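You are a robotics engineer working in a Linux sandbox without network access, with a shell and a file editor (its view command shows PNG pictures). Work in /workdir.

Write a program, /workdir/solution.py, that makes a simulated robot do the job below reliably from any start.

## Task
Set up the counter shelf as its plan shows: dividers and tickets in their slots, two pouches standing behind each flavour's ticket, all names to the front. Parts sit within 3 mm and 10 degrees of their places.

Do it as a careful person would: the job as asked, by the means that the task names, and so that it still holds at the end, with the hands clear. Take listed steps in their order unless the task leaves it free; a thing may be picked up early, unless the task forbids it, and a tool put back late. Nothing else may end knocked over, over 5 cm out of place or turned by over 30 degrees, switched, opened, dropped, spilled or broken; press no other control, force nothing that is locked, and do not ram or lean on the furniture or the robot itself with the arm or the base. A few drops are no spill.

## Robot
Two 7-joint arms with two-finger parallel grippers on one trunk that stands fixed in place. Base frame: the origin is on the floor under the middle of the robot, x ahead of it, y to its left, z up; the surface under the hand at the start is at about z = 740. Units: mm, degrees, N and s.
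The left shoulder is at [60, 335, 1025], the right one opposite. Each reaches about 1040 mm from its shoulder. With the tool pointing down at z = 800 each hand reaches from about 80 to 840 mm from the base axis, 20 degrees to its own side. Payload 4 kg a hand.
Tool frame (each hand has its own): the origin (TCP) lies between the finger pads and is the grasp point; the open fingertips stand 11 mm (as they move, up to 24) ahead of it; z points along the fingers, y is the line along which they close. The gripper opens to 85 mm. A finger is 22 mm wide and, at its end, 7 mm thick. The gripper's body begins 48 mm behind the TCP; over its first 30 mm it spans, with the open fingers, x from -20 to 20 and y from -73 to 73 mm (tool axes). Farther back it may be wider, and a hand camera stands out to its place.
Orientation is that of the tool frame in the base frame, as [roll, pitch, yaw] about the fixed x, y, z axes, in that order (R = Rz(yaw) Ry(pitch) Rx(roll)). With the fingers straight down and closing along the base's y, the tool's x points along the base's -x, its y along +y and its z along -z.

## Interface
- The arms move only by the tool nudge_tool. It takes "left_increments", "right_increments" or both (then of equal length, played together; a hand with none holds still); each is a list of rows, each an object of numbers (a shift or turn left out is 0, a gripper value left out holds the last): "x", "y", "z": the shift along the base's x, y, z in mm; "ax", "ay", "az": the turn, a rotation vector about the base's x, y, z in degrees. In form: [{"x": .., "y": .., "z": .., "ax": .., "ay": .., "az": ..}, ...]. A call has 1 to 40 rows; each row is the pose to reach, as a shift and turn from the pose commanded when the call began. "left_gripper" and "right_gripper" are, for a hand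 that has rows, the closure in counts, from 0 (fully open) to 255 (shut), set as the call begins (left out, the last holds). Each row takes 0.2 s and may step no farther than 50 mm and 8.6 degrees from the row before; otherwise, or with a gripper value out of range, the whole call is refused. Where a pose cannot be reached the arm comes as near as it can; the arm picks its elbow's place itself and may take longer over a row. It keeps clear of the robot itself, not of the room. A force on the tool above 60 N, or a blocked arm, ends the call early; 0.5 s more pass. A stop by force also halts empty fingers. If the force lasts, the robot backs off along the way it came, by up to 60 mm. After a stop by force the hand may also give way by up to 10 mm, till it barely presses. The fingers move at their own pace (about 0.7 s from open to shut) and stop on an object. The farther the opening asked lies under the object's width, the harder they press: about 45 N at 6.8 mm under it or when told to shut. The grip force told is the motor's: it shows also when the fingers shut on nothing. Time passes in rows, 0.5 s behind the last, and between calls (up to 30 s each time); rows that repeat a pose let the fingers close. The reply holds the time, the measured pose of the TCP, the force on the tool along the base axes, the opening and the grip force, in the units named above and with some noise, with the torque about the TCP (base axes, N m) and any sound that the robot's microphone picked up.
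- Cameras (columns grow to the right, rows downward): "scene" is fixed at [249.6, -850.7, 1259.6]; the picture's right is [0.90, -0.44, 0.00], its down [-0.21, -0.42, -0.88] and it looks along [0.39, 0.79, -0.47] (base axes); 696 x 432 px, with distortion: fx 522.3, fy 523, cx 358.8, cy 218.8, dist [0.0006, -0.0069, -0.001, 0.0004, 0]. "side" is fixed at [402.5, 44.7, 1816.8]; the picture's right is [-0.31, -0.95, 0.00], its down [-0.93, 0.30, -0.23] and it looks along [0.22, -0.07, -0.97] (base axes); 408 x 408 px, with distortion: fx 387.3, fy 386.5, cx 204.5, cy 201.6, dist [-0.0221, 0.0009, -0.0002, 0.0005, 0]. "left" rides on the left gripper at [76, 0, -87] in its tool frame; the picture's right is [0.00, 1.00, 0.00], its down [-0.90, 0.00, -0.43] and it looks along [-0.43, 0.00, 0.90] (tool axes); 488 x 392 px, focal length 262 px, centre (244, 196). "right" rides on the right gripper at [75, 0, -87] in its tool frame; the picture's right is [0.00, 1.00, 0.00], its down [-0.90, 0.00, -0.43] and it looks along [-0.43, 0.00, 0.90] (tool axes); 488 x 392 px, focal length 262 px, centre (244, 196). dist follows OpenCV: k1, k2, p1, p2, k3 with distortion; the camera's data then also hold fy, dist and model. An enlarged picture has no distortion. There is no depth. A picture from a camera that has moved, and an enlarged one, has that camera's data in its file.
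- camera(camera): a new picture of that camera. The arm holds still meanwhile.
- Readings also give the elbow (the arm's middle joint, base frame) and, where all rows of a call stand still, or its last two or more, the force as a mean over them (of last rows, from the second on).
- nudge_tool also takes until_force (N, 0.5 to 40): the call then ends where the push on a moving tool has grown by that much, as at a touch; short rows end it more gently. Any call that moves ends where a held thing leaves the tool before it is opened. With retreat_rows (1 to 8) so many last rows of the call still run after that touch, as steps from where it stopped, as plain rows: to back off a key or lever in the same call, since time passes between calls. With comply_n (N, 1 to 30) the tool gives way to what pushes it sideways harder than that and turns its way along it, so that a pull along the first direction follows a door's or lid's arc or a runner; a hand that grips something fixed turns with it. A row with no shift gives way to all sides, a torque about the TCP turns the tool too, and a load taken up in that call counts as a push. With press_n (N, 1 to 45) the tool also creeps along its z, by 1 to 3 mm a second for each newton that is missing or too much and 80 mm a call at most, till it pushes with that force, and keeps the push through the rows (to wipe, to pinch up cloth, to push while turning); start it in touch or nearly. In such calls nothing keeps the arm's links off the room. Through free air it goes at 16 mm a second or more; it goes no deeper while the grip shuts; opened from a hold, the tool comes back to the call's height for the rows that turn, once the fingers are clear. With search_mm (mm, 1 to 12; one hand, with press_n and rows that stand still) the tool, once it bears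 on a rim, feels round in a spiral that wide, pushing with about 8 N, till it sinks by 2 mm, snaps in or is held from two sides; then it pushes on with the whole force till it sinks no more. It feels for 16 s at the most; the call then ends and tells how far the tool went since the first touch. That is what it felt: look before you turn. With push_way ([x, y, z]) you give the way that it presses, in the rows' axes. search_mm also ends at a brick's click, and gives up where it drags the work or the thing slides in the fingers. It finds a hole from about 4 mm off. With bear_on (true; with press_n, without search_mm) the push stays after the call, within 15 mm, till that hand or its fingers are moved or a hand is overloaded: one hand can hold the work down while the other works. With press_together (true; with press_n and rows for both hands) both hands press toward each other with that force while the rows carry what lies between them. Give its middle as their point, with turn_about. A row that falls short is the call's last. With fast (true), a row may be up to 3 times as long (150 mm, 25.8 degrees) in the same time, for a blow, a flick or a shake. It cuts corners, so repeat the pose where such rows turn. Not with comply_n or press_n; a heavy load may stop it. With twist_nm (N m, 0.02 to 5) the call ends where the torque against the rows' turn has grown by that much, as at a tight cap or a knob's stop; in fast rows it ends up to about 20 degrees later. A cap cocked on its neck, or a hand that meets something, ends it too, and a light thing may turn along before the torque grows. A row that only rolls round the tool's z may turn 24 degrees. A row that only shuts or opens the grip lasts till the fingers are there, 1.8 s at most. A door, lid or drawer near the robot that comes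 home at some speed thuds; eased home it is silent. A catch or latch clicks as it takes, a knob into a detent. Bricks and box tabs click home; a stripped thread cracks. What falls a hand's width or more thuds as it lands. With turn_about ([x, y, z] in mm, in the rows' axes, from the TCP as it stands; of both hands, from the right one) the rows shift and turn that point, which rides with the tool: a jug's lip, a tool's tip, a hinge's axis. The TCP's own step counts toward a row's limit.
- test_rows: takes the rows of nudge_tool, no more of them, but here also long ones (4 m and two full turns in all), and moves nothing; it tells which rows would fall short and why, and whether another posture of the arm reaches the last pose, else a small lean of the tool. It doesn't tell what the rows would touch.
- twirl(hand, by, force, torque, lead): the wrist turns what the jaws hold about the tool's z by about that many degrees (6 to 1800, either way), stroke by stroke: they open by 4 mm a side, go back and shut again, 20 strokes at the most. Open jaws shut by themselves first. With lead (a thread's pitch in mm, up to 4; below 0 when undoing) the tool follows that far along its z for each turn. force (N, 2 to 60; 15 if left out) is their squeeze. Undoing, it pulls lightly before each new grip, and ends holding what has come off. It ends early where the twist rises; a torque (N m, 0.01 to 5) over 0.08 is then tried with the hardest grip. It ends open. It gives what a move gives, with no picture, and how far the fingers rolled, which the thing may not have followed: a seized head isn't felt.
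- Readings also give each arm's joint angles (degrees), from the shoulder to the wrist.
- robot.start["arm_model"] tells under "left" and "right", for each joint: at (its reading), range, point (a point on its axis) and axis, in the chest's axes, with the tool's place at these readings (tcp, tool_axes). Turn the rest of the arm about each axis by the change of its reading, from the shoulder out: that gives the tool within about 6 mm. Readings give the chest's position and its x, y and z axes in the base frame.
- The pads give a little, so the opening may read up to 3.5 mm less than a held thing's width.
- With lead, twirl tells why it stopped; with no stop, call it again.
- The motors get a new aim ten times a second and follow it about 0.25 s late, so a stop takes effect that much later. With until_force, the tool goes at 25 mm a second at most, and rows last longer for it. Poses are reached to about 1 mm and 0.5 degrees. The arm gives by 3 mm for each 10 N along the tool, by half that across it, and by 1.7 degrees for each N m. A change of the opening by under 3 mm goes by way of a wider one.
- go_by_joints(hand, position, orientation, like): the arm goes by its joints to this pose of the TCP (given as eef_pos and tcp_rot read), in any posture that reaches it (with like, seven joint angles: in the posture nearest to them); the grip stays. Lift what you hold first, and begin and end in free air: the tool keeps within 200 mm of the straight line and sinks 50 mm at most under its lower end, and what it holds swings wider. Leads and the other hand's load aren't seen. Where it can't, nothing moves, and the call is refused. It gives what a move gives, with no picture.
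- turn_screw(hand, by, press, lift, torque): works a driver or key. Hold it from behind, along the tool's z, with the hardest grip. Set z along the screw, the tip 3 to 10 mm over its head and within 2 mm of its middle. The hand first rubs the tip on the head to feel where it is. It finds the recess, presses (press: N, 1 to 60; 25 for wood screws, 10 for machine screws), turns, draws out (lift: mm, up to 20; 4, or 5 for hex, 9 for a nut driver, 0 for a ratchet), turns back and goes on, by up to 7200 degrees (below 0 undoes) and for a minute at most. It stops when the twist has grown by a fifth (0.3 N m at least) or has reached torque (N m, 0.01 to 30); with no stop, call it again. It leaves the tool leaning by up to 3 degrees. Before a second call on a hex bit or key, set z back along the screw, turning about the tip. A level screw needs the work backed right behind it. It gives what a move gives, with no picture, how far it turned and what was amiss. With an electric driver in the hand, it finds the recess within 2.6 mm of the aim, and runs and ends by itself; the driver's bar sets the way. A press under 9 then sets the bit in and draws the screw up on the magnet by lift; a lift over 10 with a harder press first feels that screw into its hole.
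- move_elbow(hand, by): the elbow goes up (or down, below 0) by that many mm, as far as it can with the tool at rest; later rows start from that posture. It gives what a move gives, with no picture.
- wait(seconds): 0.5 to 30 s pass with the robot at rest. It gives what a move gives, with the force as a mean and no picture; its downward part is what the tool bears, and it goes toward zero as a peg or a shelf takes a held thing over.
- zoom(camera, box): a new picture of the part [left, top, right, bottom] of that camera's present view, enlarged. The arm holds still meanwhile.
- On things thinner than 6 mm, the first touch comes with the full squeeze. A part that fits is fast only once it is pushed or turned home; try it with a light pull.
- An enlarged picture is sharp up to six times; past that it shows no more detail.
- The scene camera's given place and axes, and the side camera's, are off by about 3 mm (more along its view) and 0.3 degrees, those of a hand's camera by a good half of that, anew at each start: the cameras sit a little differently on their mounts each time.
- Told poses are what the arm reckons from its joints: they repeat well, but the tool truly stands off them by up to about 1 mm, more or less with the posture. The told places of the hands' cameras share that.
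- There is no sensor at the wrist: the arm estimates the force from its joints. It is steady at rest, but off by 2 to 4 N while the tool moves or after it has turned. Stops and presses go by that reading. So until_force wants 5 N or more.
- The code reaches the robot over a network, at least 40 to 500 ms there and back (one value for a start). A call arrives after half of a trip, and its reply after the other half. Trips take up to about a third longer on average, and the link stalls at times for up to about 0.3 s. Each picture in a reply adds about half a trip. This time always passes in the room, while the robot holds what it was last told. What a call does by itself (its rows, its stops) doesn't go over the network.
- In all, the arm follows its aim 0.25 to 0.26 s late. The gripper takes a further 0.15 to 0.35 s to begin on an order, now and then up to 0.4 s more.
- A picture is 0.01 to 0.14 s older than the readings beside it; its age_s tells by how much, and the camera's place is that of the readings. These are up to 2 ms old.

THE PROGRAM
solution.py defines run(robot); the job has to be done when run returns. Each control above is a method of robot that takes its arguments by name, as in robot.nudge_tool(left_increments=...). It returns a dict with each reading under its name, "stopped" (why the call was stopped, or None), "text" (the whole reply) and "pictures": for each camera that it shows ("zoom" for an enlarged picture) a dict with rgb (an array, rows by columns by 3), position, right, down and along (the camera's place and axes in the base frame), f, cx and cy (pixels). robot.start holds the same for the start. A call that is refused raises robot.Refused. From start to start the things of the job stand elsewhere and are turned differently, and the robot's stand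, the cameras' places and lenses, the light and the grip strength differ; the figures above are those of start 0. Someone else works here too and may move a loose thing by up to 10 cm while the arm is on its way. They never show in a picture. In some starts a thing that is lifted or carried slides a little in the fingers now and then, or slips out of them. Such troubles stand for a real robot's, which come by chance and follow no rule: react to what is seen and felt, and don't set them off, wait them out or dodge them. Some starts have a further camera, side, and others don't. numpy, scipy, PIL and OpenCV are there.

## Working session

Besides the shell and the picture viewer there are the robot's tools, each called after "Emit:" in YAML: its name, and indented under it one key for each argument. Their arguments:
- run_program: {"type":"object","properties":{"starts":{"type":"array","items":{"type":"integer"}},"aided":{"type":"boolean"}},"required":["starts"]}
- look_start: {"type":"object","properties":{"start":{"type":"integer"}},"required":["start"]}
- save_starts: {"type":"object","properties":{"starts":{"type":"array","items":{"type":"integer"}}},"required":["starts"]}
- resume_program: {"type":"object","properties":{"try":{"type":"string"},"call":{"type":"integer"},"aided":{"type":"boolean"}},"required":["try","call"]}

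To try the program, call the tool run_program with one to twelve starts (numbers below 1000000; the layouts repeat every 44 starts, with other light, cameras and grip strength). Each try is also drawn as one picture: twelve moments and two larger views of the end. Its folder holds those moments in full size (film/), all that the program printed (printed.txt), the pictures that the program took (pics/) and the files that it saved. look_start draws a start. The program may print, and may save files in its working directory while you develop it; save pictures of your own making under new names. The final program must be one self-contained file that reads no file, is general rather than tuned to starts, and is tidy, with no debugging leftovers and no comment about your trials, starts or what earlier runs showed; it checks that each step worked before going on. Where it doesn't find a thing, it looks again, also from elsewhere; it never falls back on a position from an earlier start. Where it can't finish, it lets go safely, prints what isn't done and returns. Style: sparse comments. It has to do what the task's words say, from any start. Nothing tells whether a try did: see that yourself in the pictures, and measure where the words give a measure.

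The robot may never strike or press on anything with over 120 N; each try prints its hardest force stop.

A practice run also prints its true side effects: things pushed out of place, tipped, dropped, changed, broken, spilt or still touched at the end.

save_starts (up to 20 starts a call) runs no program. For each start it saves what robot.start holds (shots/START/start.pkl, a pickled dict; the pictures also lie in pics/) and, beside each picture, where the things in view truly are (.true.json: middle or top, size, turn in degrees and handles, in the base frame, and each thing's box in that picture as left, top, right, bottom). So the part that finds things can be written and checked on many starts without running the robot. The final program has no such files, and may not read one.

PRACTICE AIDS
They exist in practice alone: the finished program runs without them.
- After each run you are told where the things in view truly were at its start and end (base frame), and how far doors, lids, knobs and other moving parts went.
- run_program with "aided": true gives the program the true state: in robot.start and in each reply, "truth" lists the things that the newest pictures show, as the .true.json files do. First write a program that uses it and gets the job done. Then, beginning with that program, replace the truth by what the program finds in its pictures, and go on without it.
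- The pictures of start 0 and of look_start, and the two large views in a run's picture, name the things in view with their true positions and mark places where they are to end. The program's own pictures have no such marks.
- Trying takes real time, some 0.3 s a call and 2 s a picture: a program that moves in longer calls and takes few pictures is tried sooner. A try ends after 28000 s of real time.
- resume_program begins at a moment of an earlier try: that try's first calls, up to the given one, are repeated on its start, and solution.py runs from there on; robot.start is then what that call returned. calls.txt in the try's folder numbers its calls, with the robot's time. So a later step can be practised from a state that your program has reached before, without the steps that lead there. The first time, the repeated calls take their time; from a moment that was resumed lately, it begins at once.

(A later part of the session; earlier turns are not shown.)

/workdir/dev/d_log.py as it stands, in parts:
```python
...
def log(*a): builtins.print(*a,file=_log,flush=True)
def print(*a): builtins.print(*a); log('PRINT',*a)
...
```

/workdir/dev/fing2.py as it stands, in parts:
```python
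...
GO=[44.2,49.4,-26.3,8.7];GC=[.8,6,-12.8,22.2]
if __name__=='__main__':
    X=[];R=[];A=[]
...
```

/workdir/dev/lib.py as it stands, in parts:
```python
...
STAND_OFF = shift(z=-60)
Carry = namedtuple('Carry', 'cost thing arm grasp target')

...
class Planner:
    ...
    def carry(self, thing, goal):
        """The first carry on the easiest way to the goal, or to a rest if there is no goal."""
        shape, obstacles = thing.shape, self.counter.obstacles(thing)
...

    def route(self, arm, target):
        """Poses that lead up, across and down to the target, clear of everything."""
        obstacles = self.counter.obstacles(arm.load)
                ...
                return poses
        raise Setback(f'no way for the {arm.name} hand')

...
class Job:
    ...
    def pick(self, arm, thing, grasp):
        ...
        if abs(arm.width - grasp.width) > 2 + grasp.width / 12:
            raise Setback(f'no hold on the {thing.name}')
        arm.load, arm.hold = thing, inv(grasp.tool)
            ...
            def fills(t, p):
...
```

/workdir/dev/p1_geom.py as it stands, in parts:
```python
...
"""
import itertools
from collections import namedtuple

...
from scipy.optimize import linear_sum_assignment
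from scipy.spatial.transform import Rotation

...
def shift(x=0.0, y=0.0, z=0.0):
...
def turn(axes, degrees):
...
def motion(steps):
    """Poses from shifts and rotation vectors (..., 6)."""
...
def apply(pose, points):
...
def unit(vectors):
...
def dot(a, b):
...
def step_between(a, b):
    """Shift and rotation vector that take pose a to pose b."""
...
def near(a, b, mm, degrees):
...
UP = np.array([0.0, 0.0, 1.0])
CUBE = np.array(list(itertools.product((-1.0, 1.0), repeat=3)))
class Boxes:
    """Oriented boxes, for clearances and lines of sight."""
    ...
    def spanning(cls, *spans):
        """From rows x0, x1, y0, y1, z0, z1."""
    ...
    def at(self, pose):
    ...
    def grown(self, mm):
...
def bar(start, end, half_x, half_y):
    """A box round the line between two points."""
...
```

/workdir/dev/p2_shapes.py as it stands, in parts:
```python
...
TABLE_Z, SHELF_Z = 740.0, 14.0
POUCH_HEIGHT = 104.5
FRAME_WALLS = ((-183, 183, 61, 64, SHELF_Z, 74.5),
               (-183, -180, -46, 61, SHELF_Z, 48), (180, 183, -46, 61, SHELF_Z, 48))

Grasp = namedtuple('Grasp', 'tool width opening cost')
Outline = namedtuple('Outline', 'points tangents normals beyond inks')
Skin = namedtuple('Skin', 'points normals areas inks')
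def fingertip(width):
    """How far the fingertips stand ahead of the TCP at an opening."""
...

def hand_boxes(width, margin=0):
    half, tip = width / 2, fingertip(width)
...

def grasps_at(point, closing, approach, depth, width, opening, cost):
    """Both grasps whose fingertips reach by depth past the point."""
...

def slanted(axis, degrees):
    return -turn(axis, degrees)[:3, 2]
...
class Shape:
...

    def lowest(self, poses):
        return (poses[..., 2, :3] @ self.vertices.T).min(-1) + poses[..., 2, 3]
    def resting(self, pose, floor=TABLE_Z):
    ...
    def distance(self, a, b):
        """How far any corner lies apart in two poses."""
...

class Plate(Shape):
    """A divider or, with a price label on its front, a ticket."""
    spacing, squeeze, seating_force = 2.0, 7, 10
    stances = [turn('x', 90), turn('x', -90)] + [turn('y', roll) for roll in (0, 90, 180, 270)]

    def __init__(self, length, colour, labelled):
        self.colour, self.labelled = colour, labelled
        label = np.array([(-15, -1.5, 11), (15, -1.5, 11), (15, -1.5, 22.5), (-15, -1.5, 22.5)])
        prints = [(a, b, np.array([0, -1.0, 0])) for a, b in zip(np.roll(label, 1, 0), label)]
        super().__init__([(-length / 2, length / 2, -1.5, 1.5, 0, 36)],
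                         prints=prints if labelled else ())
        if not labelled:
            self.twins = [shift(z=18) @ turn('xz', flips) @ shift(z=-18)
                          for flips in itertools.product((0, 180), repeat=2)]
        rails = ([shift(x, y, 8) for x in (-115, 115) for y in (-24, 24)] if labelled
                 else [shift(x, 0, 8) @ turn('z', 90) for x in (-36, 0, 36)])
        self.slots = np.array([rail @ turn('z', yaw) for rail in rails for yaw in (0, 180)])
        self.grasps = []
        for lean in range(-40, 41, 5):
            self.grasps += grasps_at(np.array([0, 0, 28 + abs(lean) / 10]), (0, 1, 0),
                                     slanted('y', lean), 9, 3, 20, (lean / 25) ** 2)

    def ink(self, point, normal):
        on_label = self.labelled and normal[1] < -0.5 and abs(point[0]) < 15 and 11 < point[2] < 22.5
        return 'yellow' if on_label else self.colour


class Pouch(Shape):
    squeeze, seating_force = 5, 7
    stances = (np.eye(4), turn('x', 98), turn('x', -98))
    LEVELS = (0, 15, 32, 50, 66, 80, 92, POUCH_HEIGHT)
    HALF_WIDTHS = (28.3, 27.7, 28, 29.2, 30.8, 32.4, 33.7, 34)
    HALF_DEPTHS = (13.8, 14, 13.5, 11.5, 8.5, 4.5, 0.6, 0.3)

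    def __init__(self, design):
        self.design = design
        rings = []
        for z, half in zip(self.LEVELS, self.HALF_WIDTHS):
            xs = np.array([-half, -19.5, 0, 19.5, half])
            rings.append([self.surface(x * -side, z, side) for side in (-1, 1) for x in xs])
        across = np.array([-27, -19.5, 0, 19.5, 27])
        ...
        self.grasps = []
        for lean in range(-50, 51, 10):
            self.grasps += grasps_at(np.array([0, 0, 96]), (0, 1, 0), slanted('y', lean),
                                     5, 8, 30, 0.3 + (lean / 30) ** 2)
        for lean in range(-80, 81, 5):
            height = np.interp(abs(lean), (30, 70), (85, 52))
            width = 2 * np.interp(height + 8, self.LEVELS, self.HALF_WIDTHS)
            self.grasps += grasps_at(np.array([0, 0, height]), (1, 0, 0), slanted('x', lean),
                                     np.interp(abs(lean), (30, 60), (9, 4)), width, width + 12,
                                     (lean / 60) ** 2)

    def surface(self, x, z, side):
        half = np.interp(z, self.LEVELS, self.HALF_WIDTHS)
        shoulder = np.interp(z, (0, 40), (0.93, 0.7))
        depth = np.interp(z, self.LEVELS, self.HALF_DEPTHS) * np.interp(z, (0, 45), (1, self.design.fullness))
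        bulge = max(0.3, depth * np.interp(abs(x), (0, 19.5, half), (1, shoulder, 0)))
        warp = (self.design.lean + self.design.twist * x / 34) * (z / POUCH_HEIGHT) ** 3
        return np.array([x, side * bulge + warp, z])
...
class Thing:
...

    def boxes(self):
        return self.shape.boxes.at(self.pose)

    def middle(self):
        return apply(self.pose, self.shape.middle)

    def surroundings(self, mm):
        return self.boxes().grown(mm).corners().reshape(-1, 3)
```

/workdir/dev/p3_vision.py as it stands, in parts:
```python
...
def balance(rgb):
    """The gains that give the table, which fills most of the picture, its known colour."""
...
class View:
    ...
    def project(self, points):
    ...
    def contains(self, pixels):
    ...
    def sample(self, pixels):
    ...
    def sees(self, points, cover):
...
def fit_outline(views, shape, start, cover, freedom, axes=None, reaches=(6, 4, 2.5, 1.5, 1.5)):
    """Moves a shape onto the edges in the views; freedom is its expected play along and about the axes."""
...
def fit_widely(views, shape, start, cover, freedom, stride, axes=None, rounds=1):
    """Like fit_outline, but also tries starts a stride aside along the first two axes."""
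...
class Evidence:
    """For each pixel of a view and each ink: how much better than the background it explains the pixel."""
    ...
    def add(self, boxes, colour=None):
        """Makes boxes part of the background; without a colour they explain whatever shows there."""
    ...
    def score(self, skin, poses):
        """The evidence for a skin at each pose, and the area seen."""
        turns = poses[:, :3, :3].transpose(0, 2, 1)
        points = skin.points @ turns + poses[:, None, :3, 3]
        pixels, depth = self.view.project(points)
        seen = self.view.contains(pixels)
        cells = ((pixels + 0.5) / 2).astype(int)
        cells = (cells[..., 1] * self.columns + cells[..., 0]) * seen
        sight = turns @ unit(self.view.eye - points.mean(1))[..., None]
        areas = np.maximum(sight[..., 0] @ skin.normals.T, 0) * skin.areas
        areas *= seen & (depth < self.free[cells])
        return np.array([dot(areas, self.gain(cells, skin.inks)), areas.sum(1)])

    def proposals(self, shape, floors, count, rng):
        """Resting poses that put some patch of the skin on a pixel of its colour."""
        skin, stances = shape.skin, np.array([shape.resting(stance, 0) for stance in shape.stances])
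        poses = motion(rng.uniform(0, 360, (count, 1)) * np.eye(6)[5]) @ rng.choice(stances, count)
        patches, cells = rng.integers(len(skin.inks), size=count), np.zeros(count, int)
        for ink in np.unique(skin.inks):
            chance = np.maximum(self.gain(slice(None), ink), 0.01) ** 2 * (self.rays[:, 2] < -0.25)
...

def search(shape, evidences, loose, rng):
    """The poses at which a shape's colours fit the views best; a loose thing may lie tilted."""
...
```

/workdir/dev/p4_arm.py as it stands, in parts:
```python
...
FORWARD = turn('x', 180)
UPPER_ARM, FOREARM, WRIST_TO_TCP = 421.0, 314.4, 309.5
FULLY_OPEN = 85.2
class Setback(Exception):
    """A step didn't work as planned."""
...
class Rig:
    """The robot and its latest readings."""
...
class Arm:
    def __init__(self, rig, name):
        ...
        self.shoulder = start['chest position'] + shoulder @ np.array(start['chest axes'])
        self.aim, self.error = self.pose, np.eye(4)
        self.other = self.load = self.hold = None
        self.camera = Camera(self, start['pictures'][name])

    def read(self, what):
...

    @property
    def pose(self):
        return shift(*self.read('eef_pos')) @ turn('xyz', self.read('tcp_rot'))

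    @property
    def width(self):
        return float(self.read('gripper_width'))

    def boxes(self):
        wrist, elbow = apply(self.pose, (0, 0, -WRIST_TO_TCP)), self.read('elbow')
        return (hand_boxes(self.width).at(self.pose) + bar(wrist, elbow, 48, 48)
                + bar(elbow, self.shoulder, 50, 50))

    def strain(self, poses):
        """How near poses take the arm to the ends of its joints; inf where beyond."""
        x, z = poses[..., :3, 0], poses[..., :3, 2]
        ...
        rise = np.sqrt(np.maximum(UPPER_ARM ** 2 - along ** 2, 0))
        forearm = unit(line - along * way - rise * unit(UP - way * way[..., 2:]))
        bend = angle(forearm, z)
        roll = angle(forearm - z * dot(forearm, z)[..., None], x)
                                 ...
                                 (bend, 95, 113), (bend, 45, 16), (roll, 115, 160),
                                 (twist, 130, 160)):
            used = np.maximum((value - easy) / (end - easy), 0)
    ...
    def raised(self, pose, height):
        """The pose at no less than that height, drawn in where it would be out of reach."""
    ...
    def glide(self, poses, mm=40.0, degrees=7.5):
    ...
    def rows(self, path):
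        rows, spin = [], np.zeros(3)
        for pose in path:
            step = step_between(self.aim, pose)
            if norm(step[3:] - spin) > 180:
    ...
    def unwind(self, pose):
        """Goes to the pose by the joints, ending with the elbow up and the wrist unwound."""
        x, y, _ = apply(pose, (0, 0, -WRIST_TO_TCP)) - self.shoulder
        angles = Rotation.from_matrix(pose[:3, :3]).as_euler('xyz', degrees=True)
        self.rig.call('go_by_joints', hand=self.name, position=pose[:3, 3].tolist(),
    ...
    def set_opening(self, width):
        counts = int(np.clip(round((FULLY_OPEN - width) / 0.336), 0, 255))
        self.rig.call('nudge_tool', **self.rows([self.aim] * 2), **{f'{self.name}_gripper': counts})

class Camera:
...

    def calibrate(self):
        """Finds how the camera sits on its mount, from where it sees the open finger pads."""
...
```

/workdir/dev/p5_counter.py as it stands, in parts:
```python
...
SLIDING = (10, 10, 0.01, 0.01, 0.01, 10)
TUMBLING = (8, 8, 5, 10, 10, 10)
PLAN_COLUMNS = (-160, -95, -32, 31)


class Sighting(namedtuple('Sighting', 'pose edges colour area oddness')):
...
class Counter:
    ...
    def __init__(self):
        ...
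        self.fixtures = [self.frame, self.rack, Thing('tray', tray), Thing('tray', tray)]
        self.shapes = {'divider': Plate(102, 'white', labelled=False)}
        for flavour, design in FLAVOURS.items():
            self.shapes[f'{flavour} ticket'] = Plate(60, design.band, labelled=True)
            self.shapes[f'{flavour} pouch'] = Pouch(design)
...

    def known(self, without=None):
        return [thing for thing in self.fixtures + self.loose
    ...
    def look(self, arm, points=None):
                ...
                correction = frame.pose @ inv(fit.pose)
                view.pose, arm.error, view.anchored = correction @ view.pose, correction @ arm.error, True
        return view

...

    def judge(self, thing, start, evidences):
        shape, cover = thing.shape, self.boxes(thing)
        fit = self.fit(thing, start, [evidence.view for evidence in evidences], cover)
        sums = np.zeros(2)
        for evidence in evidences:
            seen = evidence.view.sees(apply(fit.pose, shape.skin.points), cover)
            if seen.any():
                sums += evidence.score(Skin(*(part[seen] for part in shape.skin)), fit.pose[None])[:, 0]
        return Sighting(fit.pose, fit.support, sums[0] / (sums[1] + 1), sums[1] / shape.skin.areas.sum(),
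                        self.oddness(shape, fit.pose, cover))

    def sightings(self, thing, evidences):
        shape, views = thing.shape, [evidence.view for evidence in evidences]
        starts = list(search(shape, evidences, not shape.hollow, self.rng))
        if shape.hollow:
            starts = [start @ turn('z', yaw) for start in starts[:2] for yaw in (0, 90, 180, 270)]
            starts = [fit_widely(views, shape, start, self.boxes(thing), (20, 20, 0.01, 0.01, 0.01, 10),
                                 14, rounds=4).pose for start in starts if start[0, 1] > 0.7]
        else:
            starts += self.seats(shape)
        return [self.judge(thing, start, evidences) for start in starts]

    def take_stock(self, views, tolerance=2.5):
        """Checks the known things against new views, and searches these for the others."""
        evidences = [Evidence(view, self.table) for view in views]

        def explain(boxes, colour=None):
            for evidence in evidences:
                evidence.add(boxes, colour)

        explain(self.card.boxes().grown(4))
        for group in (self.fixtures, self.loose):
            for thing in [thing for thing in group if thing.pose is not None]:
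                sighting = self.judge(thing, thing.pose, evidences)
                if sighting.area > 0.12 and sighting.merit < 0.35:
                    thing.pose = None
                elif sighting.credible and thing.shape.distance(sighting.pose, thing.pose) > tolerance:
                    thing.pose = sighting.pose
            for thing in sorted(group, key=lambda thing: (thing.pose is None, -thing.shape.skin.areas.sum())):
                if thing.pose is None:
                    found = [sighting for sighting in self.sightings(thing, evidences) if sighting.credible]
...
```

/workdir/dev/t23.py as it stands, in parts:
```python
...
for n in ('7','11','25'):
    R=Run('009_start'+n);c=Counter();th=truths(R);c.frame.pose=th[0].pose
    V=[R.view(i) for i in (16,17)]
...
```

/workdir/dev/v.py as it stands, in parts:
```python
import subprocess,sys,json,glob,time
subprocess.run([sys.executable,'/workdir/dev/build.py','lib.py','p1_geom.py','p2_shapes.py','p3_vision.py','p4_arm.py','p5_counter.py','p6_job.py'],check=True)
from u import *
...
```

```bash
cd /workdir/dev && cp -r /workdir/dev /workdir/dev_old2 && cat > ed.py <<'EOF'
def sub(f,a,b,n=1):
    s=open('/workdir/dev/'+f).read()
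    assert s.count(a)>=1 and (n==0 or s.count(a)==n),(f,a,s.count(a))
    open('/workdir/dev/'+f,'w').write(s.replace(a,b))
def cut(f,a,b,new):
    """replace from the start of a up to the start of b (None: the end)"""
    s=open('/workdir/dev/'+f).read()
    assert s.count(a)==1,(f,a,s.count(a))
    i=s.index(a); j=len(s) if b is None else s.index(b,i+1)
    open('/workdir/dev/'+f,'w').write(s[:i]+new+s[j:])
EOF
python3 - <<'EOF'
from ed import *
sub('p1_geom.py','from scipy.spatial.transform','from scipy.spatial.distance import cdist\nfrom scipy.spatial.transform')
sub('p1_geom.py','import itertools\n','import functools\nimport itertools\n')
sub('p2_shapes.py','def hand_boxes(','@functools.cache\ndef hand_boxes(')
sub('p2_shapes.py',"'tool width opening cost')","'tool width opening cost shallow')")
cut('p2_shapes.py','def grasps_at(','def slanted','''def grasps_at(tips, closing, approach, width, opening, cost, shallow=False):
    """Both grasps that end with the fingertips either side of a point; a shallow one feels for the floor."""
    found = []
    for y in (np.array(closing, float), -np.array(closing, float)):
        tool = shift(*(tips - fingertip(width) * approach))
        tool[:3, :3] = np.c_[np.cross(y, approach), y, approach]
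        found.append(Grasp(tool, width, opening, cost, shallow))
    return found


''')
sub('p2_shapes.py','''    def lowest(self, poses):''','''    def oriented(self, pose, views, cover):
        return pose

    def lowest(self, poses):''')
cut('p2_shapes.py','class Plate(Shape):','    stances = (np.eye(4), turn(\'x\', 98)','''class Plate(Shape):
    """A divider or a ticket; slots are its places in the rack."""
    spacing, seating_depth, seating_force = 2.0, 3, 10
    ON_EDGE = [turn('y', roll) for roll in (0, 90, 180, 270)]
    FLIPS = [shift(z=18) @ turn('yz', flips) @ shift(z=-18)
             for flips in itertools.product((0, 180), repeat=2)]
    footings = [turn('x', 90), turn('x', -90)]
    stances = footings + ON_EDGE

    def __init__(self, length, prints=()):
        super().__init__([(-length / 2, length / 2, -1.5, 1.5, 0, 36)], prints=prints)
        self.grasps = []
        for x in (0, length / 2 - 14, 14 - length / 2):
            for lean in range(-170, 181, 10):
                approach = slanted('y', lean)
                tips = (x, 0, 18) - approach * (1 + 8 * abs(approach[0] * approach[2]))
                if x * approach[0] <= 1 and (x or abs(approach[0]) < 0.8):
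                    self.grasps += grasps_at(tips, (0, 1, 0), approach, 3, 20,
                                             1.5 * bool(x) + min((lean / 25) ** 2, 2.5))
            for lean, side in itertools.product((0, 20, 35, 50, 60, 70), (1, -1)):
                if x or not lean:
                    self.add_span((x, 0, 18), (0, 0, 1), 36, side, lean * np.sign(x) * side)

    def add_span(self, point, closing, width, side, lean):
        """A grasp by two edges, for a plate that lies on the given side."""
        approach = motion(np.r_[0, 0, 0, lean * np.array(closing)])[:3, 1] * side
        tips = np.add(point, (0, side * (0.9 - 11 * np.sin(np.radians(abs(lean)))), 0))
        for slack, cost in ((14, 2), (6, 4)):
            self.grasps += grasps_at(tips, closing, approach, width, width + slack, cost, shallow=True)


class Divider(Plate):
    twins = Plate.FLIPS
    slots = [shift(x, 0, 8) @ turn('z', 90) for x in (-36, 0, 36)]

    def __init__(self):
        super().__init__(102)

    def ink(self, point, normal):
        return 'white'


class Ticket(Plate):
    slots = [shift(x, y, 8) for x in (-115, 115) for y in (-24, 24)]
    PLAIN, LABEL, NAME = (np.array(list(itertools.product(xs, [-1.5], zs))) for xs, zs in (
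        ((-25, -23, -21, 21, 23, 25), (15, 17, 19)), (range(-10, 11, 2), (15, 17, 19)),
        (range(-16, 17, 2), (27, 28, 29, 30))))

    def __init__(self, colour):
        self.colour = colour
        label = np.array([(-15, -1.5, 11), (15, -1.5, 11), (15, -1.5, 22.5), (-15, -1.5, 22.5)])
        super().__init__(60, [(a, b, np.array([0, -1.0, 0])) for a, b in zip(np.roll(label, 1, 0), label)])
        for lean, side in itertools.product(range(-70, 71, 14), (1, -1)):
            self.add_span((0, 0, 18 - lean / 7), (1, 0, 0), 60, side, lean * side)

    def ink(self, point, normal):
        on_label = normal[1] < -0.5 and abs(point[0]) < 15 and 11 < point[2] < 22.5
        return 'yellow' if on_label else self.colour

    def print_shown(self, pose, view, cover):
        """Above 0 where the view shows the price label and the name as this pose has them."""
        patches = [apply(pose, patch) for patch in (self.PLAIN, self.LABEL, self.NAME)]
        plain, label, name = (patch[view.sees(patch, cover)] for patch in patches)
        frontal = -unit(view.eye - pose[:3, 3]) @ pose[:3, 1]
        score = 0.0
        for patch, mixture in ((label, (0, 1, -1)), (name, (0, 1, 0))):
            if min(len(plain), len(patch)) > 7 and frontal > 0.2:
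                ground, ink = (np.log(view.sample(view.project(points)[0]) + 12).mean(0) @ mixture
                               for points in (plain, patch))
                score += frontal * np.clip(ink - ground - 0.17, -0.2, 0.2)
        return score

    def oriented(self, pose, views, cover):
        """Of the four poses with this outline, the one that its print bears out."""
        scores = [sum(self.print_shown(pose @ flip, view, cover) for view in views) for flip in self.FLIPS]
        return pose @ self.FLIPS[np.argmax(scores)] if max(scores) > scores[0] + 0.06 else pose


class Pouch(Shape):
    seating_depth, seating_force = 1.5, 7
''')
sub('p2_shapes.py',"    stances = (np.eye(4), turn('x', 98)","    footings = stances = (np.eye(4), turn('x', 98)")
cut('p2_shapes.py','        for lean in range(-50, 51, 10):','    def surface(','''        for lean in range(-50, 51, 10):
            approach = slanted('y', lean)
            self.grasps += grasps_at((0, 0, 96) + 5 * approach, (0, 1, 0), approach, 6, 30, 6)
        for lean in range(-80, 81, 5):
            approach = slanted('x', lean)
            height, depth, width = (np.interp(abs(lean), (30, 70), ends)
                                    for ends in ((85, 52), (9, 3), (68, 64.4)))
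            self.grasps += grasps_at((0, 0, height) + depth * approach, (1, 0, 0), approach,
                                     width, width + 11, (lean / 60) ** 2)
        for lean, (height, width) in itertools.product(range(-140, 141, 20), ((22, 58), (45, 61), (72, 66))):
            approach = slanted('x', lean)
            if (POUCH_HEIGHT * (abs(lean) < 90) - height) * -approach[2] < 45:
                self.grasps += grasps_at((0, 0, height) + 4 * approach, (1, 0, 0), approach,
                                         width, width + 7, 4)

''')

cut('p3_vision.py','''        """The evidence for a skin at each pose''','    def proposals','''        """The evidence for a skin at each pose, and the area seen."""
        scores, view = np.zeros((2, len(poses))), self.view
        pixels, depth = view.project(poses[:, :3, 3])
        margin = norm(skin.points, axis=1).max() * view.focal / depth[:, None]
        shown = (abs(pixels - view.size / 2) < view.size / 2 + margin).all(1)
        turns = poses[shown, :3, :3].transpose(0, 2, 1)
        points = skin.points @ turns + poses[shown, None, :3, 3]
        pixels, depth = view.project(points)
        seen = view.contains(pixels)
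        cells = ((pixels + 0.5) / 2).astype(int)
        cells = (cells[..., 1] * self.columns + cells[..., 0]) * seen
        sight = turns @ unit(view.eye - points.mean(1))[..., None]
        areas = np.maximum(sight[..., 0] @ skin.normals.T, 0) * skin.areas
        areas *= seen & (depth < self.free[cells])
        scores[:, shown] = dot(areas, self.gain(cells, skin.inks)), areas.sum(1)
        return scores

''')
cut('p3_vision.py','def search(',None,'''def varied(poses, middles, scores, count):
    """The indices of good poses, sparing those much like a better one."""
    order = np.argsort(-scores)[:900]
    apart, turns = cdist(middles[order], middles[order]), poses[order, :3, :3].reshape(-1, 9)
    same_spot = np.tril(apart < 50, -1)
    same_pose = same_spot & (apart < 15) & (turns @ turns.T > 2.75)
    ranks = (1 + np.arange(len(order))) * (1 + same_spot.sum(1)) * (1 + same_pose.sum(1) * 40 / count) ** 2
    return order[np.argsort(ranks)[:count]]


def search(shape, evidences, rng):
    """The poses at which a shape's colours fit the views best."""
    floors = (0,) if shape.hollow else (0, 0, 4, 10, 20, 45)
    poses = np.concatenate([evidence.proposals(shape, floors, max(1500, 6000 // len(evidences)), rng)
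                            for evidence in evidences])
    patches = rng.permutation(len(shape.skin.inks))[:140]
    skin = Skin(*(part[patches] for part in shape.skin))
    for spread, kept in ((12, 150), (9, 100), (7, 80), (5, 60), (4, 50), (3, 40), (2, 30), (0, 7)):
        middles = poses[:, :3, :3] @ shape.middle + poses[:, :3, 3]
        scores = sum(evidence.score(skin, poses)[0] for evidence in evidences)
        scores -= abs(scores) * np.interp(shape.lowest(poses) - TABLE_Z, (15, 55, 110), (0, 0.15, 1))
        best = varied(poses, middles, scores, kept)
        if not spread or not len(best):
            return list(poses[best])
        parents = np.repeat(best, 8)
        steps = rng.normal(0, spread, (len(parents), 6)) * (0.7, 0.7, 0.5, 1.2, 1.2, 1.2)
        steps[::8] = 0
        steps[::1 if shape.hollow else 2, 2:5] = 0
        poses = poses[parents]
        poses[:, :3, 3] -= middles[parents]
        poses = motion(steps) @ poses
        poses[:, :3, 3] += middles[parents]
        poses[:, 2, 3] += np.maximum(TABLE_Z - shape.lowest(poses), 0)
''')

# arm
sub('p4_arm.py','''        self.aim, self.error = self.pose, np.eye(4)
        self.other = self.load = self.hold = None
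''','''        self.error, self.opening = np.eye(4), FULLY_OPEN
        self.aim = self.pose
        self.other = self.load = self.grasp = None
''')
sub('p4_arm.py','''        return shift(*self.read('eef_pos')) @ turn('xyz', self.read('tcp_rot'))
''','''        return self.error @ shift(*self.read('eef_pos')) @ turn('xyz', self.read('tcp_rot'))
''')
sub('p4_arm.py','''    def boxes(self):
        wrist, elbow = apply(self.pose, (0, 0, -WRIST_TO_TCP)), self.read('elbow')
        return (hand_boxes(self.width).at(self.pose) + bar(wrist, elbow, 48, 48)
''','''    @property
    def holding(self):
        return self.width > self.opening + 1.2

    def correct(self, correction):
        """Takes in how far the tool is seen to stand off its readings."""
        self.error, self.aim = correction @ self.error, correction @ self.aim

    def joints(self):
        return np.array([self.pose[:3, 3], apply(self.pose, (0, 0, -WRIST_TO_TCP)), self.read('elbow')])

    def boxes(self):
        _, wrist, elbow = self.joints()
        return (hand_boxes(round(self.width)).at(self.pose) + bar(wrist, elbow, 48, 48)
''')
sub('p4_arm.py','''        forearm = unit(line - along * way - rise * unit(UP - way * way[..., 2:]))
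''','''        elbow = along * way + rise * unit(UP - way * way[..., 2:])
        forearm = unit(line - elbow)
''')
sub('p4_arm.py','''                                 (twist, 130, 160)):''','''                                 (twist, 130, 160), (elbow[..., 0], 0, -90)):''')
sub('p4_arm.py','''        rows, spin = [], np.zeros(3)
        for pose in path:
            step = step_between(self.aim, pose)''','''        rows, spin, as_read = [], np.zeros(3), inv(self.error)
        for pose in path:
            step = step_between(as_read @ self.aim, as_read @ pose)''')
sub('p4_arm.py','''        x, y, _ = apply(pose, (0, 0, -WRIST_TO_TCP)) - self.shoulder
''','''        self.correct(inv(self.error))
        x, y, _ = apply(pose, (0, 0, -WRIST_TO_TCP)) - self.shoulder
''')
sub('p4_arm.py','''        counts = int(np.clip(round((FULLY_OPEN - width) / 0.336), 0, 255))
''','''        self.opening = max(width, 0)
        counts = int(np.clip(round((FULLY_OPEN - width) / 0.336), 0, 255))
''')

# counter
sub('p5_counter.py',"Plate(102, 'white', labelled=False)","Divider()")
sub('p5_counter.py',"Plate(60, design.band, labelled=True)","Ticket(design.band)")
sub('p5_counter.py','''                view.pose, arm.error, view.anchored = correction @ view.pose, correction @ arm.error, True
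''','''                view.pose, view.anchored = correction @ view.pose, True
                arm.correct(correction)
''')
sub('p5_counter.py','''TUMBLING = (8, 8, 5, 10, 10, 10)
''','''TUMBLING = (8, 8, 5, 10, 10, 10)
HELD_FAST = {Plate: (0.7, 0.4, 0.7, 0.3, 0.7, 0.3), Pouch: (2, 0.7, 1, 1, 3, 2)}
SLIPPED = {Plate: (8, 0.4, 8, 0.5, 12, 0.5), Pouch: (8, 0.7, 8, 3, 12, 5)}
''')
cut('p5_counter.py','    def judge(self',None,'''    def judge(self, thing, start, evidences):
        shape, cover, views = thing.shape, self.boxes(thing), [evidence.view for evidence in evidences]
        fit = self.fit(thing, start, views, cover)
        oriented = shape.oriented(fit.pose, views, cover)
        if oriented is not fit.pose:
            fit = self.fit(thing, oriented, views, cover)
        sums = np.zeros(2)
        for evidence in evidences:
            seen = evidence.view.sees(apply(fit.pose, shape.skin.points), cover)
            if seen.any():
                sums += evidence.score(Skin(*(part[seen] for part in shape.skin)), fit.pose[None])[:, 0]
        return Sighting(fit.pose, fit.support, sums[0] / (sums[1] + 1), sums[1] / shape.skin.areas.sum(),
                        self.oddness(shape, fit.pose, cover))

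    def explain(self, evidences, things):
        for evidence, thing in itertools.product(evidences, things):
            if thing is self.card:
                evidence.add(thing.boxes().grown(4))
            elif thing.pose is not None:
                evidence.add(thing.boxes(), thing.shape.colour if thing.shape.hollow else None)
                if thing is self.frame:
                    evidence.add(Boxes.spanning(*FRAME_WALLS).at(thing.pose), 'black')

    def evidences(self, views, things=()):
        evidences = [Evidence(view, self.table) for view in views]
        self.explain(evidences, [self.card, *things])
        return evidences

    def guesses(self, thing, evidences):
        shape, views = thing.shape, [evidence.view for evidence in evidences]
        starts = search(shape, evidences, self.rng)
        if not shape.hollow:
            return starts
        starts = [start @ turn('z', yaw) for start in starts[:2] for yaw in (0, 90, 180, 270)]
        return [fit_widely(views, shape, start, self.boxes(thing), (20, 20, 0.01, 0.01, 0.01, 10),
                           14, rounds=4).pose for start in starts if start[0, 1] > 0.7]

    def find(self, things, evidences, seated=False):
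        """Gives poses to those of the things that have none, the clearest sightings first."""
        while lost := {thing.shape: thing for thing in things if thing.pose is None}:
            sightings = [(self.judge(thing, start, evidences), shape) for shape, thing in lost.items()
                         for start in (self.seats(shape) if seated else self.guesses(thing, evidences))]
            sightings.sort(key=lambda pair: -pair[0].merit)
            least = 0.7 if seated else 0
            found = False
            for sighting, shape in sightings:
                thing = next((thing for thing in things if thing.shape is shape and thing.pose is None), None)
                if (thing and sighting.credible and sighting.merit > least
                        and not (seated and sighting.oddness)
                        and self.judge(thing, sighting.pose, evidences).merit > sighting.merit - 0.12):
                    thing.pose, found, least = sighting.pose, True, max(least, 0.7)
                    self.explain(evidences, [thing])
            if seated or not found:
                return

    def confirm(self, things, evidences, tolerance):
        """Updates the poses that are off by more than the tolerance, and forgets those not borne out."""
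        for thing in [thing for thing in things if thing.pose is not None]:
            sighting = self.judge(thing, thing.pose, evidences)
            if sighting.area > 0.12 and sighting.merit < 0.35:
                thing.pose = None
            elif sighting.credible and thing.shape.distance(sighting.pose, thing.pose) > tolerance:
                thing.pose = sighting.pose
        self.explain(evidences, things)

    def take_stock(self, views, tolerance, searching=True):
        evidences = self.evidences(views)
        self.confirm(self.fixtures, evidences, tolerance)
        if searching:
            self.find(self.fixtures, evidences)
        self.confirm(self.loose, evidences, tolerance)
        if searching:
            self.find(self.loose, evidences, seated=True)
            for kind in (Pouch, Plate):
                self.find([thing for thing in self.loose if isinstance(thing.shape, kind)], evidences)

    def look_at(self, thing, arm):
        """Measures a resting thing with the hand close by; forgets its pose if it isn't there."""
        views = [self.look(arm, thing.surroundings(30)), self.look(arm.other, thing.surroundings(50))]
        evidences = self.evidences(views, self.known(thing))
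        nearby = fit_widely(views[:1], thing.shape, thing.pose, self.boxes(thing), SLIDING, 6)
        sightings = [self.judge(thing, start, evidences) for start in (thing.pose, nearby.pose)]
        best = sightings[sightings[1].merit > sightings[0].merit + 0.03 and 1 or 0]
        thing.pose = best.pose if best.merit > 0.45 else None
        if thing.pose is None:
            raise Setback(f"the {thing.name} isn't where it was")

    def look_at_load(self, arm):
        """Measures how the load sits in the fingers."""
        thing = arm.load
        kind = Pouch if isinstance(thing.shape, Pouch) else Plate
        thing.pose = arm.pose @ inv(arm.grasp.tool)
        views = [self.look(arm, thing.surroundings(30)), self.look(arm.other, thing.surroundings(50))]
        tool, hold, cover = arm.pose, inv(arm.grasp.tool), self.boxes(thing)
        pads = tool @ shift(z=fingertip(arm.width) - 8)
        firm = fit_outline(views, thing.shape, tool @ hold, cover, HELD_FAST[kind], pads, (4, 2.5, 1.5, 1.5))
        slips = [fit_outline(views, thing.shape, pads @ shift(z=z) @ turn('y', tilt) @ inv(pads) @ tool @ hold,
                             cover, SLIPPED[kind], pads, (8, 6, 4, 2.5, 1.5, 1.5))
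                 for z in (0, 7) for tilt in (0, -12, 12)]
        slipped = max(slips, key=lambda fit: fit.support)
        best = slipped if slipped.support > firm.support + 0.08 else firm
        thing.pose, arm.grasp = best.pose, arm.grasp._replace(tool=inv(best.pose) @ tool)
        return firm, slipped
''')
EOF
cat > p6_job.py <<'EOF'


# ---------------------------------------------------------------- planning

STAND_OFF = shift(z=-60)
Carry = namedtuple('Carry', 'cost thing arm grasp target')


def clearance(tool, grasp, obstacles):
    """The least gap round the hand as it comes in, shuts and lifts."""
    shut, opened = hand_boxes(grasp.width, 5), hand_boxes(grasp.opening, 5)
    sweep = (shut.at(tool) + shut.at(shift(z=40) @ tool) + opened.at(tool)
             + opened.at(tool @ shift(z=-30)) + opened.at(tool @ STAND_OFF))
    return sweep.gap(obstacles, 15)


def crowding(tool, grasp, obstacles):
    gap = clearance(tool, grasp, obstacles)
    return 3 / (gap + 0.5) if gap > 0.2 else np.inf


def reach_cost(arm, tools):
    tools = np.array([tools, tools @ STAND_OFF, shift(z=60) @ tools])
    points = np.array([tools, tools @ shift(z=-WRIST_TO_TCP)])[..., None, :2, 3]
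    apart = norm(points - arm.other.joints()[:, :2], axis=-1).min((0, -1))
    return np.where(apart > 150, arm.strain(tools), np.inf).max(0)


class Planner:
    def __init__(self, rig, counter):
        self.rig, self.counter = rig, counter
        self.failures = []

    def costs(self, grasps, poses, obstacles):
        """The cost of holding a thing at each of some like poses (rows) by each arm and grasp."""
        tools = np.array(poses)[:, None] @ np.array([grasp.tool for grasp in grasps])
        costs = np.stack([reach_cost(arm, tools) for arm in self.rig.arms], 1)
        for k, grasp in enumerate(grasps):
            if np.isfinite(costs[..., k]).any():
                costs[..., k] += grasp.cost / 2 + crowding(tools[0, k], grasp, obstacles)
        for arm, tool in self.failures:
            unlike = (norm(tools[..., :3, 3] - tool[:3, 3], axis=-1) / 40
                      + norm(tools[..., :3, :3] - tool[:3, :3], axis=(-2, -1)) * 2)
            costs[:, self.rig.arms.index(arm)] += 2 * np.exp(-unlike ** 2)
        return costs.reshape(len(poses), -1)

    def rests(self, thing):
        """Groups of like poses to put a thing down in: on the free table, and in the rack's slots."""
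        counter, shape = self.counter, thing.shape
        boxes = counter.boxes(thing)
        room = Boxes.spanning((-60, 60, -60, 60, 0, 110))
        spots = [counter.front @ shift(x, y) for x in (-260, -170, -80, 80, 170, 260) for y in (118, 178)]
        spots = [spot for spot in spots if room.at(spot).gap(boxes) > 0]
        groups = [[shape.resting(spot @ turn('z', yaw) @ footing @ shift(*-shape.middle))
                   for spot in spots for yaw in range(0, 360, 20)] for footing in shape.footings]
        if counter.rack.pose is not None:
            slots = [counter.rack.pose @ slot for slot in shape.slots]
            slots = [slot for slot in slots if not counter.in_the_way(shape.boxes.at(slot).grown(4), thing)]
            groups += [[shape.resting(slot @ turn('z', yaw) @ edge @ shift(*-shape.middle), slot[2, 3])
                        for slot in slots for yaw in (0, 180)] for edge in Plate.ON_EDGE]
        return [group for group in groups if group]

    def carry(self, thing, goal):
        """The first carry on the easiest way to the goal, or to a rest if there is no goal."""
        shape, obstacles = thing.shape, self.counter.obstacles(thing)
        holder = next((arm for arm in self.rig.arms if arm.load is thing), None)
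        grasps = shape.grasps + ([holder.grasp] if holder else [])
        options = list(itertools.product(self.rig.arms, grasps))
        if holder:
            start = np.where([arm is holder and grasp is holder.grasp for arm, grasp in options], 0, np.inf)
        else:
            start = self.costs(grasps, [thing.pose], obstacles)[0]
        ends = [] if goal is None else [goal @ twin for twin in shape.twins]
        tables = [self.costs(grasps, [end], obstacles) for end in ends]
        targets, checked = list(ends), set()
        if not np.isfinite(start).any():
            return None
        if not ends or (start + np.vstack(tables)).min() > 5:
            for group in self.rests(thing):
                targets += group
                tables.append(self.costs(grasps, group, self.counter.table) + 1.5)
        costs = np.vstack(tables or [np.full(len(options), np.inf)])
        while chain := cheapest_chain(start, costs, len(ends) or len(targets)):
            total, holds = chain
            unchecked = {hold for hold in holds if hold[0] >= len(ends)} - checked
            if not unchecked:
                row, column = holds[0]
                return Carry(total, thing, *options[column], targets[row])
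            for row, column in unchecked:
                grasp = options[column][1]
                tool = targets[row] @ grasp.tool
                costs[row, column] += 3 * (crowding(tool, grasp, obstacles)
                                           - crowding(tool, grasp, self.counter.table))
            checked |= unchecked
        return None

    def route(self, arm, target):
        """Poses that lead up, across and down to the target, clear of everything."""
        obstacles = self.counter.obstacles(arm.load)
        body, heights = hand_boxes(round(arm.width)), (900, 940, 980, 1030)
        if arm.load:
            body, heights = body + arm.load.shape.boxes.at(inv(arm.grasp.tool)), (0, 860, *heights)

        def gap(*poses):
            return min(body.at(pose).gap(obstacles) for pose in [poses[0]] + arm.glide(poses, 20, 5))

        least_up, least_down = (min(gap(pose) - 1, 3) for pose in (arm.aim, target))
        detour = [shift(430, 250 * arm.side, 1000) @ FORWARD]
        for between, height in itertools.product(([], detour), heights):
            up, over = arm.raised(arm.aim, height), arm.raised(target, height)
            poses = [up, *between, over, target]
            if (gap(up, *between, over) > 18 and gap(arm.aim, up) > least_up
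                    and gap(over, target) > least_down and arm.can_follow(poses)):
                return poses
        raise Setback(f'no way for the {arm.name} hand')


def cheapest_chain(start, costs, ends):
    """The cost and the holds (pose, option) of the best run of carries to one of the first rows."""
    to_go = [np.where(np.arange(len(costs)) < ends, 0, np.inf)]
    for _ in range(2):
        to_go.append(np.minimum(to_go[-1], (costs + (costs + to_go[-1][:, None]).min(0)).min(1)))
    total, holds, row = (start + costs + to_go[-1][:, None]).min(), [], None
    if not np.isfinite(total):
        return None
    while row is None or row >= ends:
        totals = (start if row is None else costs[row]) + costs + to_go.pop()[:, None]
        onto, column = np.unravel_index(totals.argmin(), totals.shape)
        holds += [(onto, column)] + ([] if row is None else [(row, column)])
        row = onto
    return total, holds


# ---------------------------------------------------------------- the job

STAGES = (Divider, Ticket, Pouch)
LOOKOUT, OVERHEAD = (400, 200, 450), (240, 420, 430)
MOST_CARRIES = 70


class Job:
    def __init__(self, robot):
        self.rig = Rig(robot)
        self.arms = self.rig.arms
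        self.counter = Counter()
        self.planner = Planner(self.rig, self.counter)

    def travel(self, arm, target, descend=True):
        arm.correct(inv(arm.error))
        poses = self.planner.route(arm, target)
        arm.go(*(poses if descend else poses[:-1]), mm=28 if arm.load else 40)

    def park(self, arm, vantage=LOOKOUT, aside=0):
        """Takes a hand to where it overlooks the table."""
        across, deep, high = vantage
        eye, target = apply(self.counter.front, [(-across * arm.side, deep, high), (aside, 380, 20)])
        pose = arm.camera.facing(eye, target)
        if not near(arm.aim, pose, 15, 3):
            try:
                self.travel(arm, pose)
            except Setback:
                arm.follow([arm.raised(arm.aim, 1020)])
                arm.unwind(pose)
        if not arm.load and arm.opening < FULLY_OPEN:
            arm.set_opening(FULLY_OPEN)

    def get_bearings(self):
        counter, views = self.counter, []
        for arm in self.arms:
            arm.camera.calibrate()
        for eye, ahead in (((400, 380, 1200), 620), ((450, 280, 1250), 750), ((420, 450, 1150), 550)):
            for arm in self.arms:
                arm.unwind(arm.camera.facing(np.multiply(eye, (1, arm.side, 1)), (ahead, 0, TABLE_Z)))
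            views += [arm.camera.balanced_look() for arm in self.arms]
            if counter.find_table(views):
                counter.read_plan(views)
                counter.find([counter.frame], counter.evidences(views))
                if counter.frame.pose is not None:
                    return
        raise Setback("the table, the plan or the frame wasn't found")

    def measure_frame(self):
        """Looks at the frame from close by, where the error of the arms' readings tells least."""
        frame = self.counter.frame
        for arm in self.arms:
            eye, target = apply(frame.pose, [(-200 * arm.side, -60, 270), (-120 * arm.side, 0, SHELF_Z)])
            self.travel(arm, arm.camera.facing(eye, target))
        fit = fit_widely([arm.camera.look() for arm in self.arms], frame.shape, frame.pose,
                         self.counter.boxes(frame), SLIDING, 6, rounds=2)
        if fit.support > 0.4:
            frame.pose = fit.pose
        for arm in self.arms:
            self.park(arm)

    def tile(self, x, y, half_x=170, half_y=140):
        region = apply(self.counter.front, CUBE * (half_x, half_y, 40) + (x, y, 40))
        return [self.counter.look(arm, region) for arm in self.arms]

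    def survey(self):
        """Looks over the whole table, and from a second place if something is still missing."""
        views = []
        for vantage in (LOOKOUT, OVERHEAD):
            for x in (-325, 325, 0):
                for arm in self.arms:
                    self.park(arm, vantage, x)
                views += self.tile(x, 400) + self.tile(x, 130)
            self.counter.take_stock(views, 4)
            if not self.counter.missing():
                break
        for arm in self.arms:
            self.park(arm)

    def glance(self):
        """Checks that all things are still where they were."""
        self.counter.take_stock([self.counter.look(arm) for arm in self.arms], 10, searching=False)

    def easiest(self, things, goal):
        carries = (self.planner.carry(thing, goal) for thing in things)
        return min(filter(None, carries), key=lambda carry: carry.cost, default=None)

    def due(self, patient=True):
        """The empty places whose turn it is; without patience, also those of later steps."""
        empty = self.counter.empty_places()
        if patient:
            empty = [place for place in empty if type(place.shape) is type(empty[0].shape)]
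        return empty

    def carry_away(self, thing):
        """A carry that takes a thing to its place if that is due, or else to a rest."""
        goals = [place.pose for place in self.due()
                 if place.shape is thing.shape and not self.counter.in_the_way(place.boxes(), thing)]
        return next(filter(None, (self.planner.carry(thing, goal) for goal in goals + [None])), None)

    def next_carry(self, patient):
        counter = self.counter
        for arm in self.arms:
            if arm.load:
                return self.carry_away(arm.load) or self.set_down(arm)
        strays = counter.strays()
        for stray in strays:
            if carry := self.carry_away(stray):
                return carry
        for place in self.due():
            if not counter.in_the_way(place.boxes()):
                if carry := self.easiest(counter.spare(place.shape), place.pose):
                    return carry
        if patient:
            return None
        for place in self.due(patient):
            if not counter.in_the_way(place.boxes()):
                if carry := self.easiest(counter.spare(place.shape), place.pose):
                    return carry
        return None

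    def set_down(self, arm):
        thing = arm.load
        spots = sum(self.planner.rests(thing)[:1], [])
        spot = min(spots, key=lambda spot: norm(spot[:3, 3] - arm.pose[:3, 3]))
        target = thing.shape.resting(shift(*apply(spot, thing.shape.middle) - thing.middle()) @ thing.pose)
        return Carry(0, thing, arm, arm.grasp, target)

    def pick(self, arm, thing, grasp):
        planned, arm.grasp = thing.pose, grasp
        arm.set_opening(grasp.opening)
        self.travel(arm, planned @ grasp.tool @ STAND_OFF)
        self.counter.look_at(thing, arm)
        tool = thing.pose @ grasp.tool
        if not near(planned, thing.pose, 12, 15) or clearance(tool, grasp, self.counter.obstacles(thing)) < -1:
            raise Setback(f'the {thing.name} needs another grasp')
        arm.go(tool @ shift(z=-35), mm=15)
        if grasp.shallow:
            arm.go(tool @ shift(z=-5), mm=6, until_force=12)
            if arm.follow([shift(z=-3) @ tool], mm=1, until_force=6):
                arm.go(shift(z=1) @ arm.aim)
        else:
            arm.go(tool, mm=6, until_force=12)
        arm.set_opening(grasp.width - 7)
        if not arm.holding or arm.width > grasp.width + 6:
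            raise Setback(f'no hold on the {thing.name}')
        x, _, z = apply(inv(tool), arm.pose[:3, 3])
        arm.load, arm.grasp = thing, grasp._replace(tool=grasp.tool @ shift(x, 0, z))
        arm.go(shift(z=25) @ tool, mm=6, until_force=15)

    def check_load(self, arm, target):
        if not arm.holding:
            raise Setback(f'the {arm.load.name} has slipped out')
        self.counter.look_at_load(arm)
        if clearance(target @ arm.grasp.tool, arm.grasp, self.counter.obstacles(arm.load)) < -2:
            raise Setback(f'the {arm.load.name} sits wrongly in the fingers')

    def put(self, arm, target):
        thing, shape = arm.load, arm.load.shape

        def above(height, aside=(0, 0)):
            return shift(*aside, height) @ target @ arm.grasp.tool

        self.travel(arm, above(65), descend=False)
        self.check_load(arm, target)
        arm.go(arm.raised(above(65), arm.aim[2, 3]), above(65), mm=15)
        for aside in ((0, 0), (0, 0), (-1.5, 1), (1.5, -1), (-1.5, -1), (1.5, 1)):
            arm.go(above(20), mm=6, until_force=10)
            self.check_load(arm, target)
            arm.go(above(19, aside), mm=3)
            arm.follow([above(-shape.seating_depth, aside)], mm=3, until_force=shape.seating_force)
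            self.check_load(arm, target)
            if shape.lowest(thing.pose) < shape.lowest(target) + 3:
                break
        else:
            raise Setback(f"the {thing.name} doesn't go in")
        arm.load = None
        self.let_go(arm)
        thing.pose = self.counter.settled(shape, thing.pose)
        self.counter.look_at(thing, arm)

    def let_go(self, arm):
        arm.set_opening(max(arm.grasp.opening, arm.width + 4 * arm.holding))
        arm.grasp = None
        arm.follow([arm.aim @ STAND_OFF], mm=12)

    def attempt(self, carry):
        """Makes a carry; after a setback the hand draws back, with what it still holds."""
        arm, thing = carry.arm, carry.thing
        tool = thing.pose @ carry.grasp.tool
        try:
            if not arm.load:
                self.pick(arm, thing, carry.grasp)
            tool = carry.target @ arm.grasp.tool
            self.put(arm, carry.target)
        except Setback as setback:
            print(setback)
            self.planner.failures.append((arm, tool))
            if arm.load:
                arm.follow([arm.raised(arm.aim, 900)], mm=12)
                thing.pose = arm.pose @ inv(arm.grasp.tool)
                if not arm.holding:
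                    arm.load = thing.pose = None
            elif arm.grasp and near(arm.pose, tool, 50, 20):
                self.let_go(arm)

    def work(self):
        counter = self.counter
        self.survey()
        surveyed = True
        for _ in range(MOST_CARRIES):
            if counter.frame.pose is None:
                return
            carry = self.next_carry(patient=not surveyed)
            if carry is None and surveyed:
                return
            missing = counter.missing()
            if carry:
                self.attempt(carry)
                if not carry.arm.load:
                    self.park(carry.arm)
                    self.glance()
            surveyed = carry is None or counter.missing() != missing
            if surveyed:
                self.survey()

    def report(self):
        for place in self.counter.empty_places():
            print(f'not done: {place.name}')

    def run(self):
        try:
            self.get_bearings()
            self.measure_frame()
            self.work()
        except Setback as setback:
            print(f'stopped: {setback}')
        self.report()


def run(robot):
    Job(robot).run()
EOF
python3 - <<'EOF'
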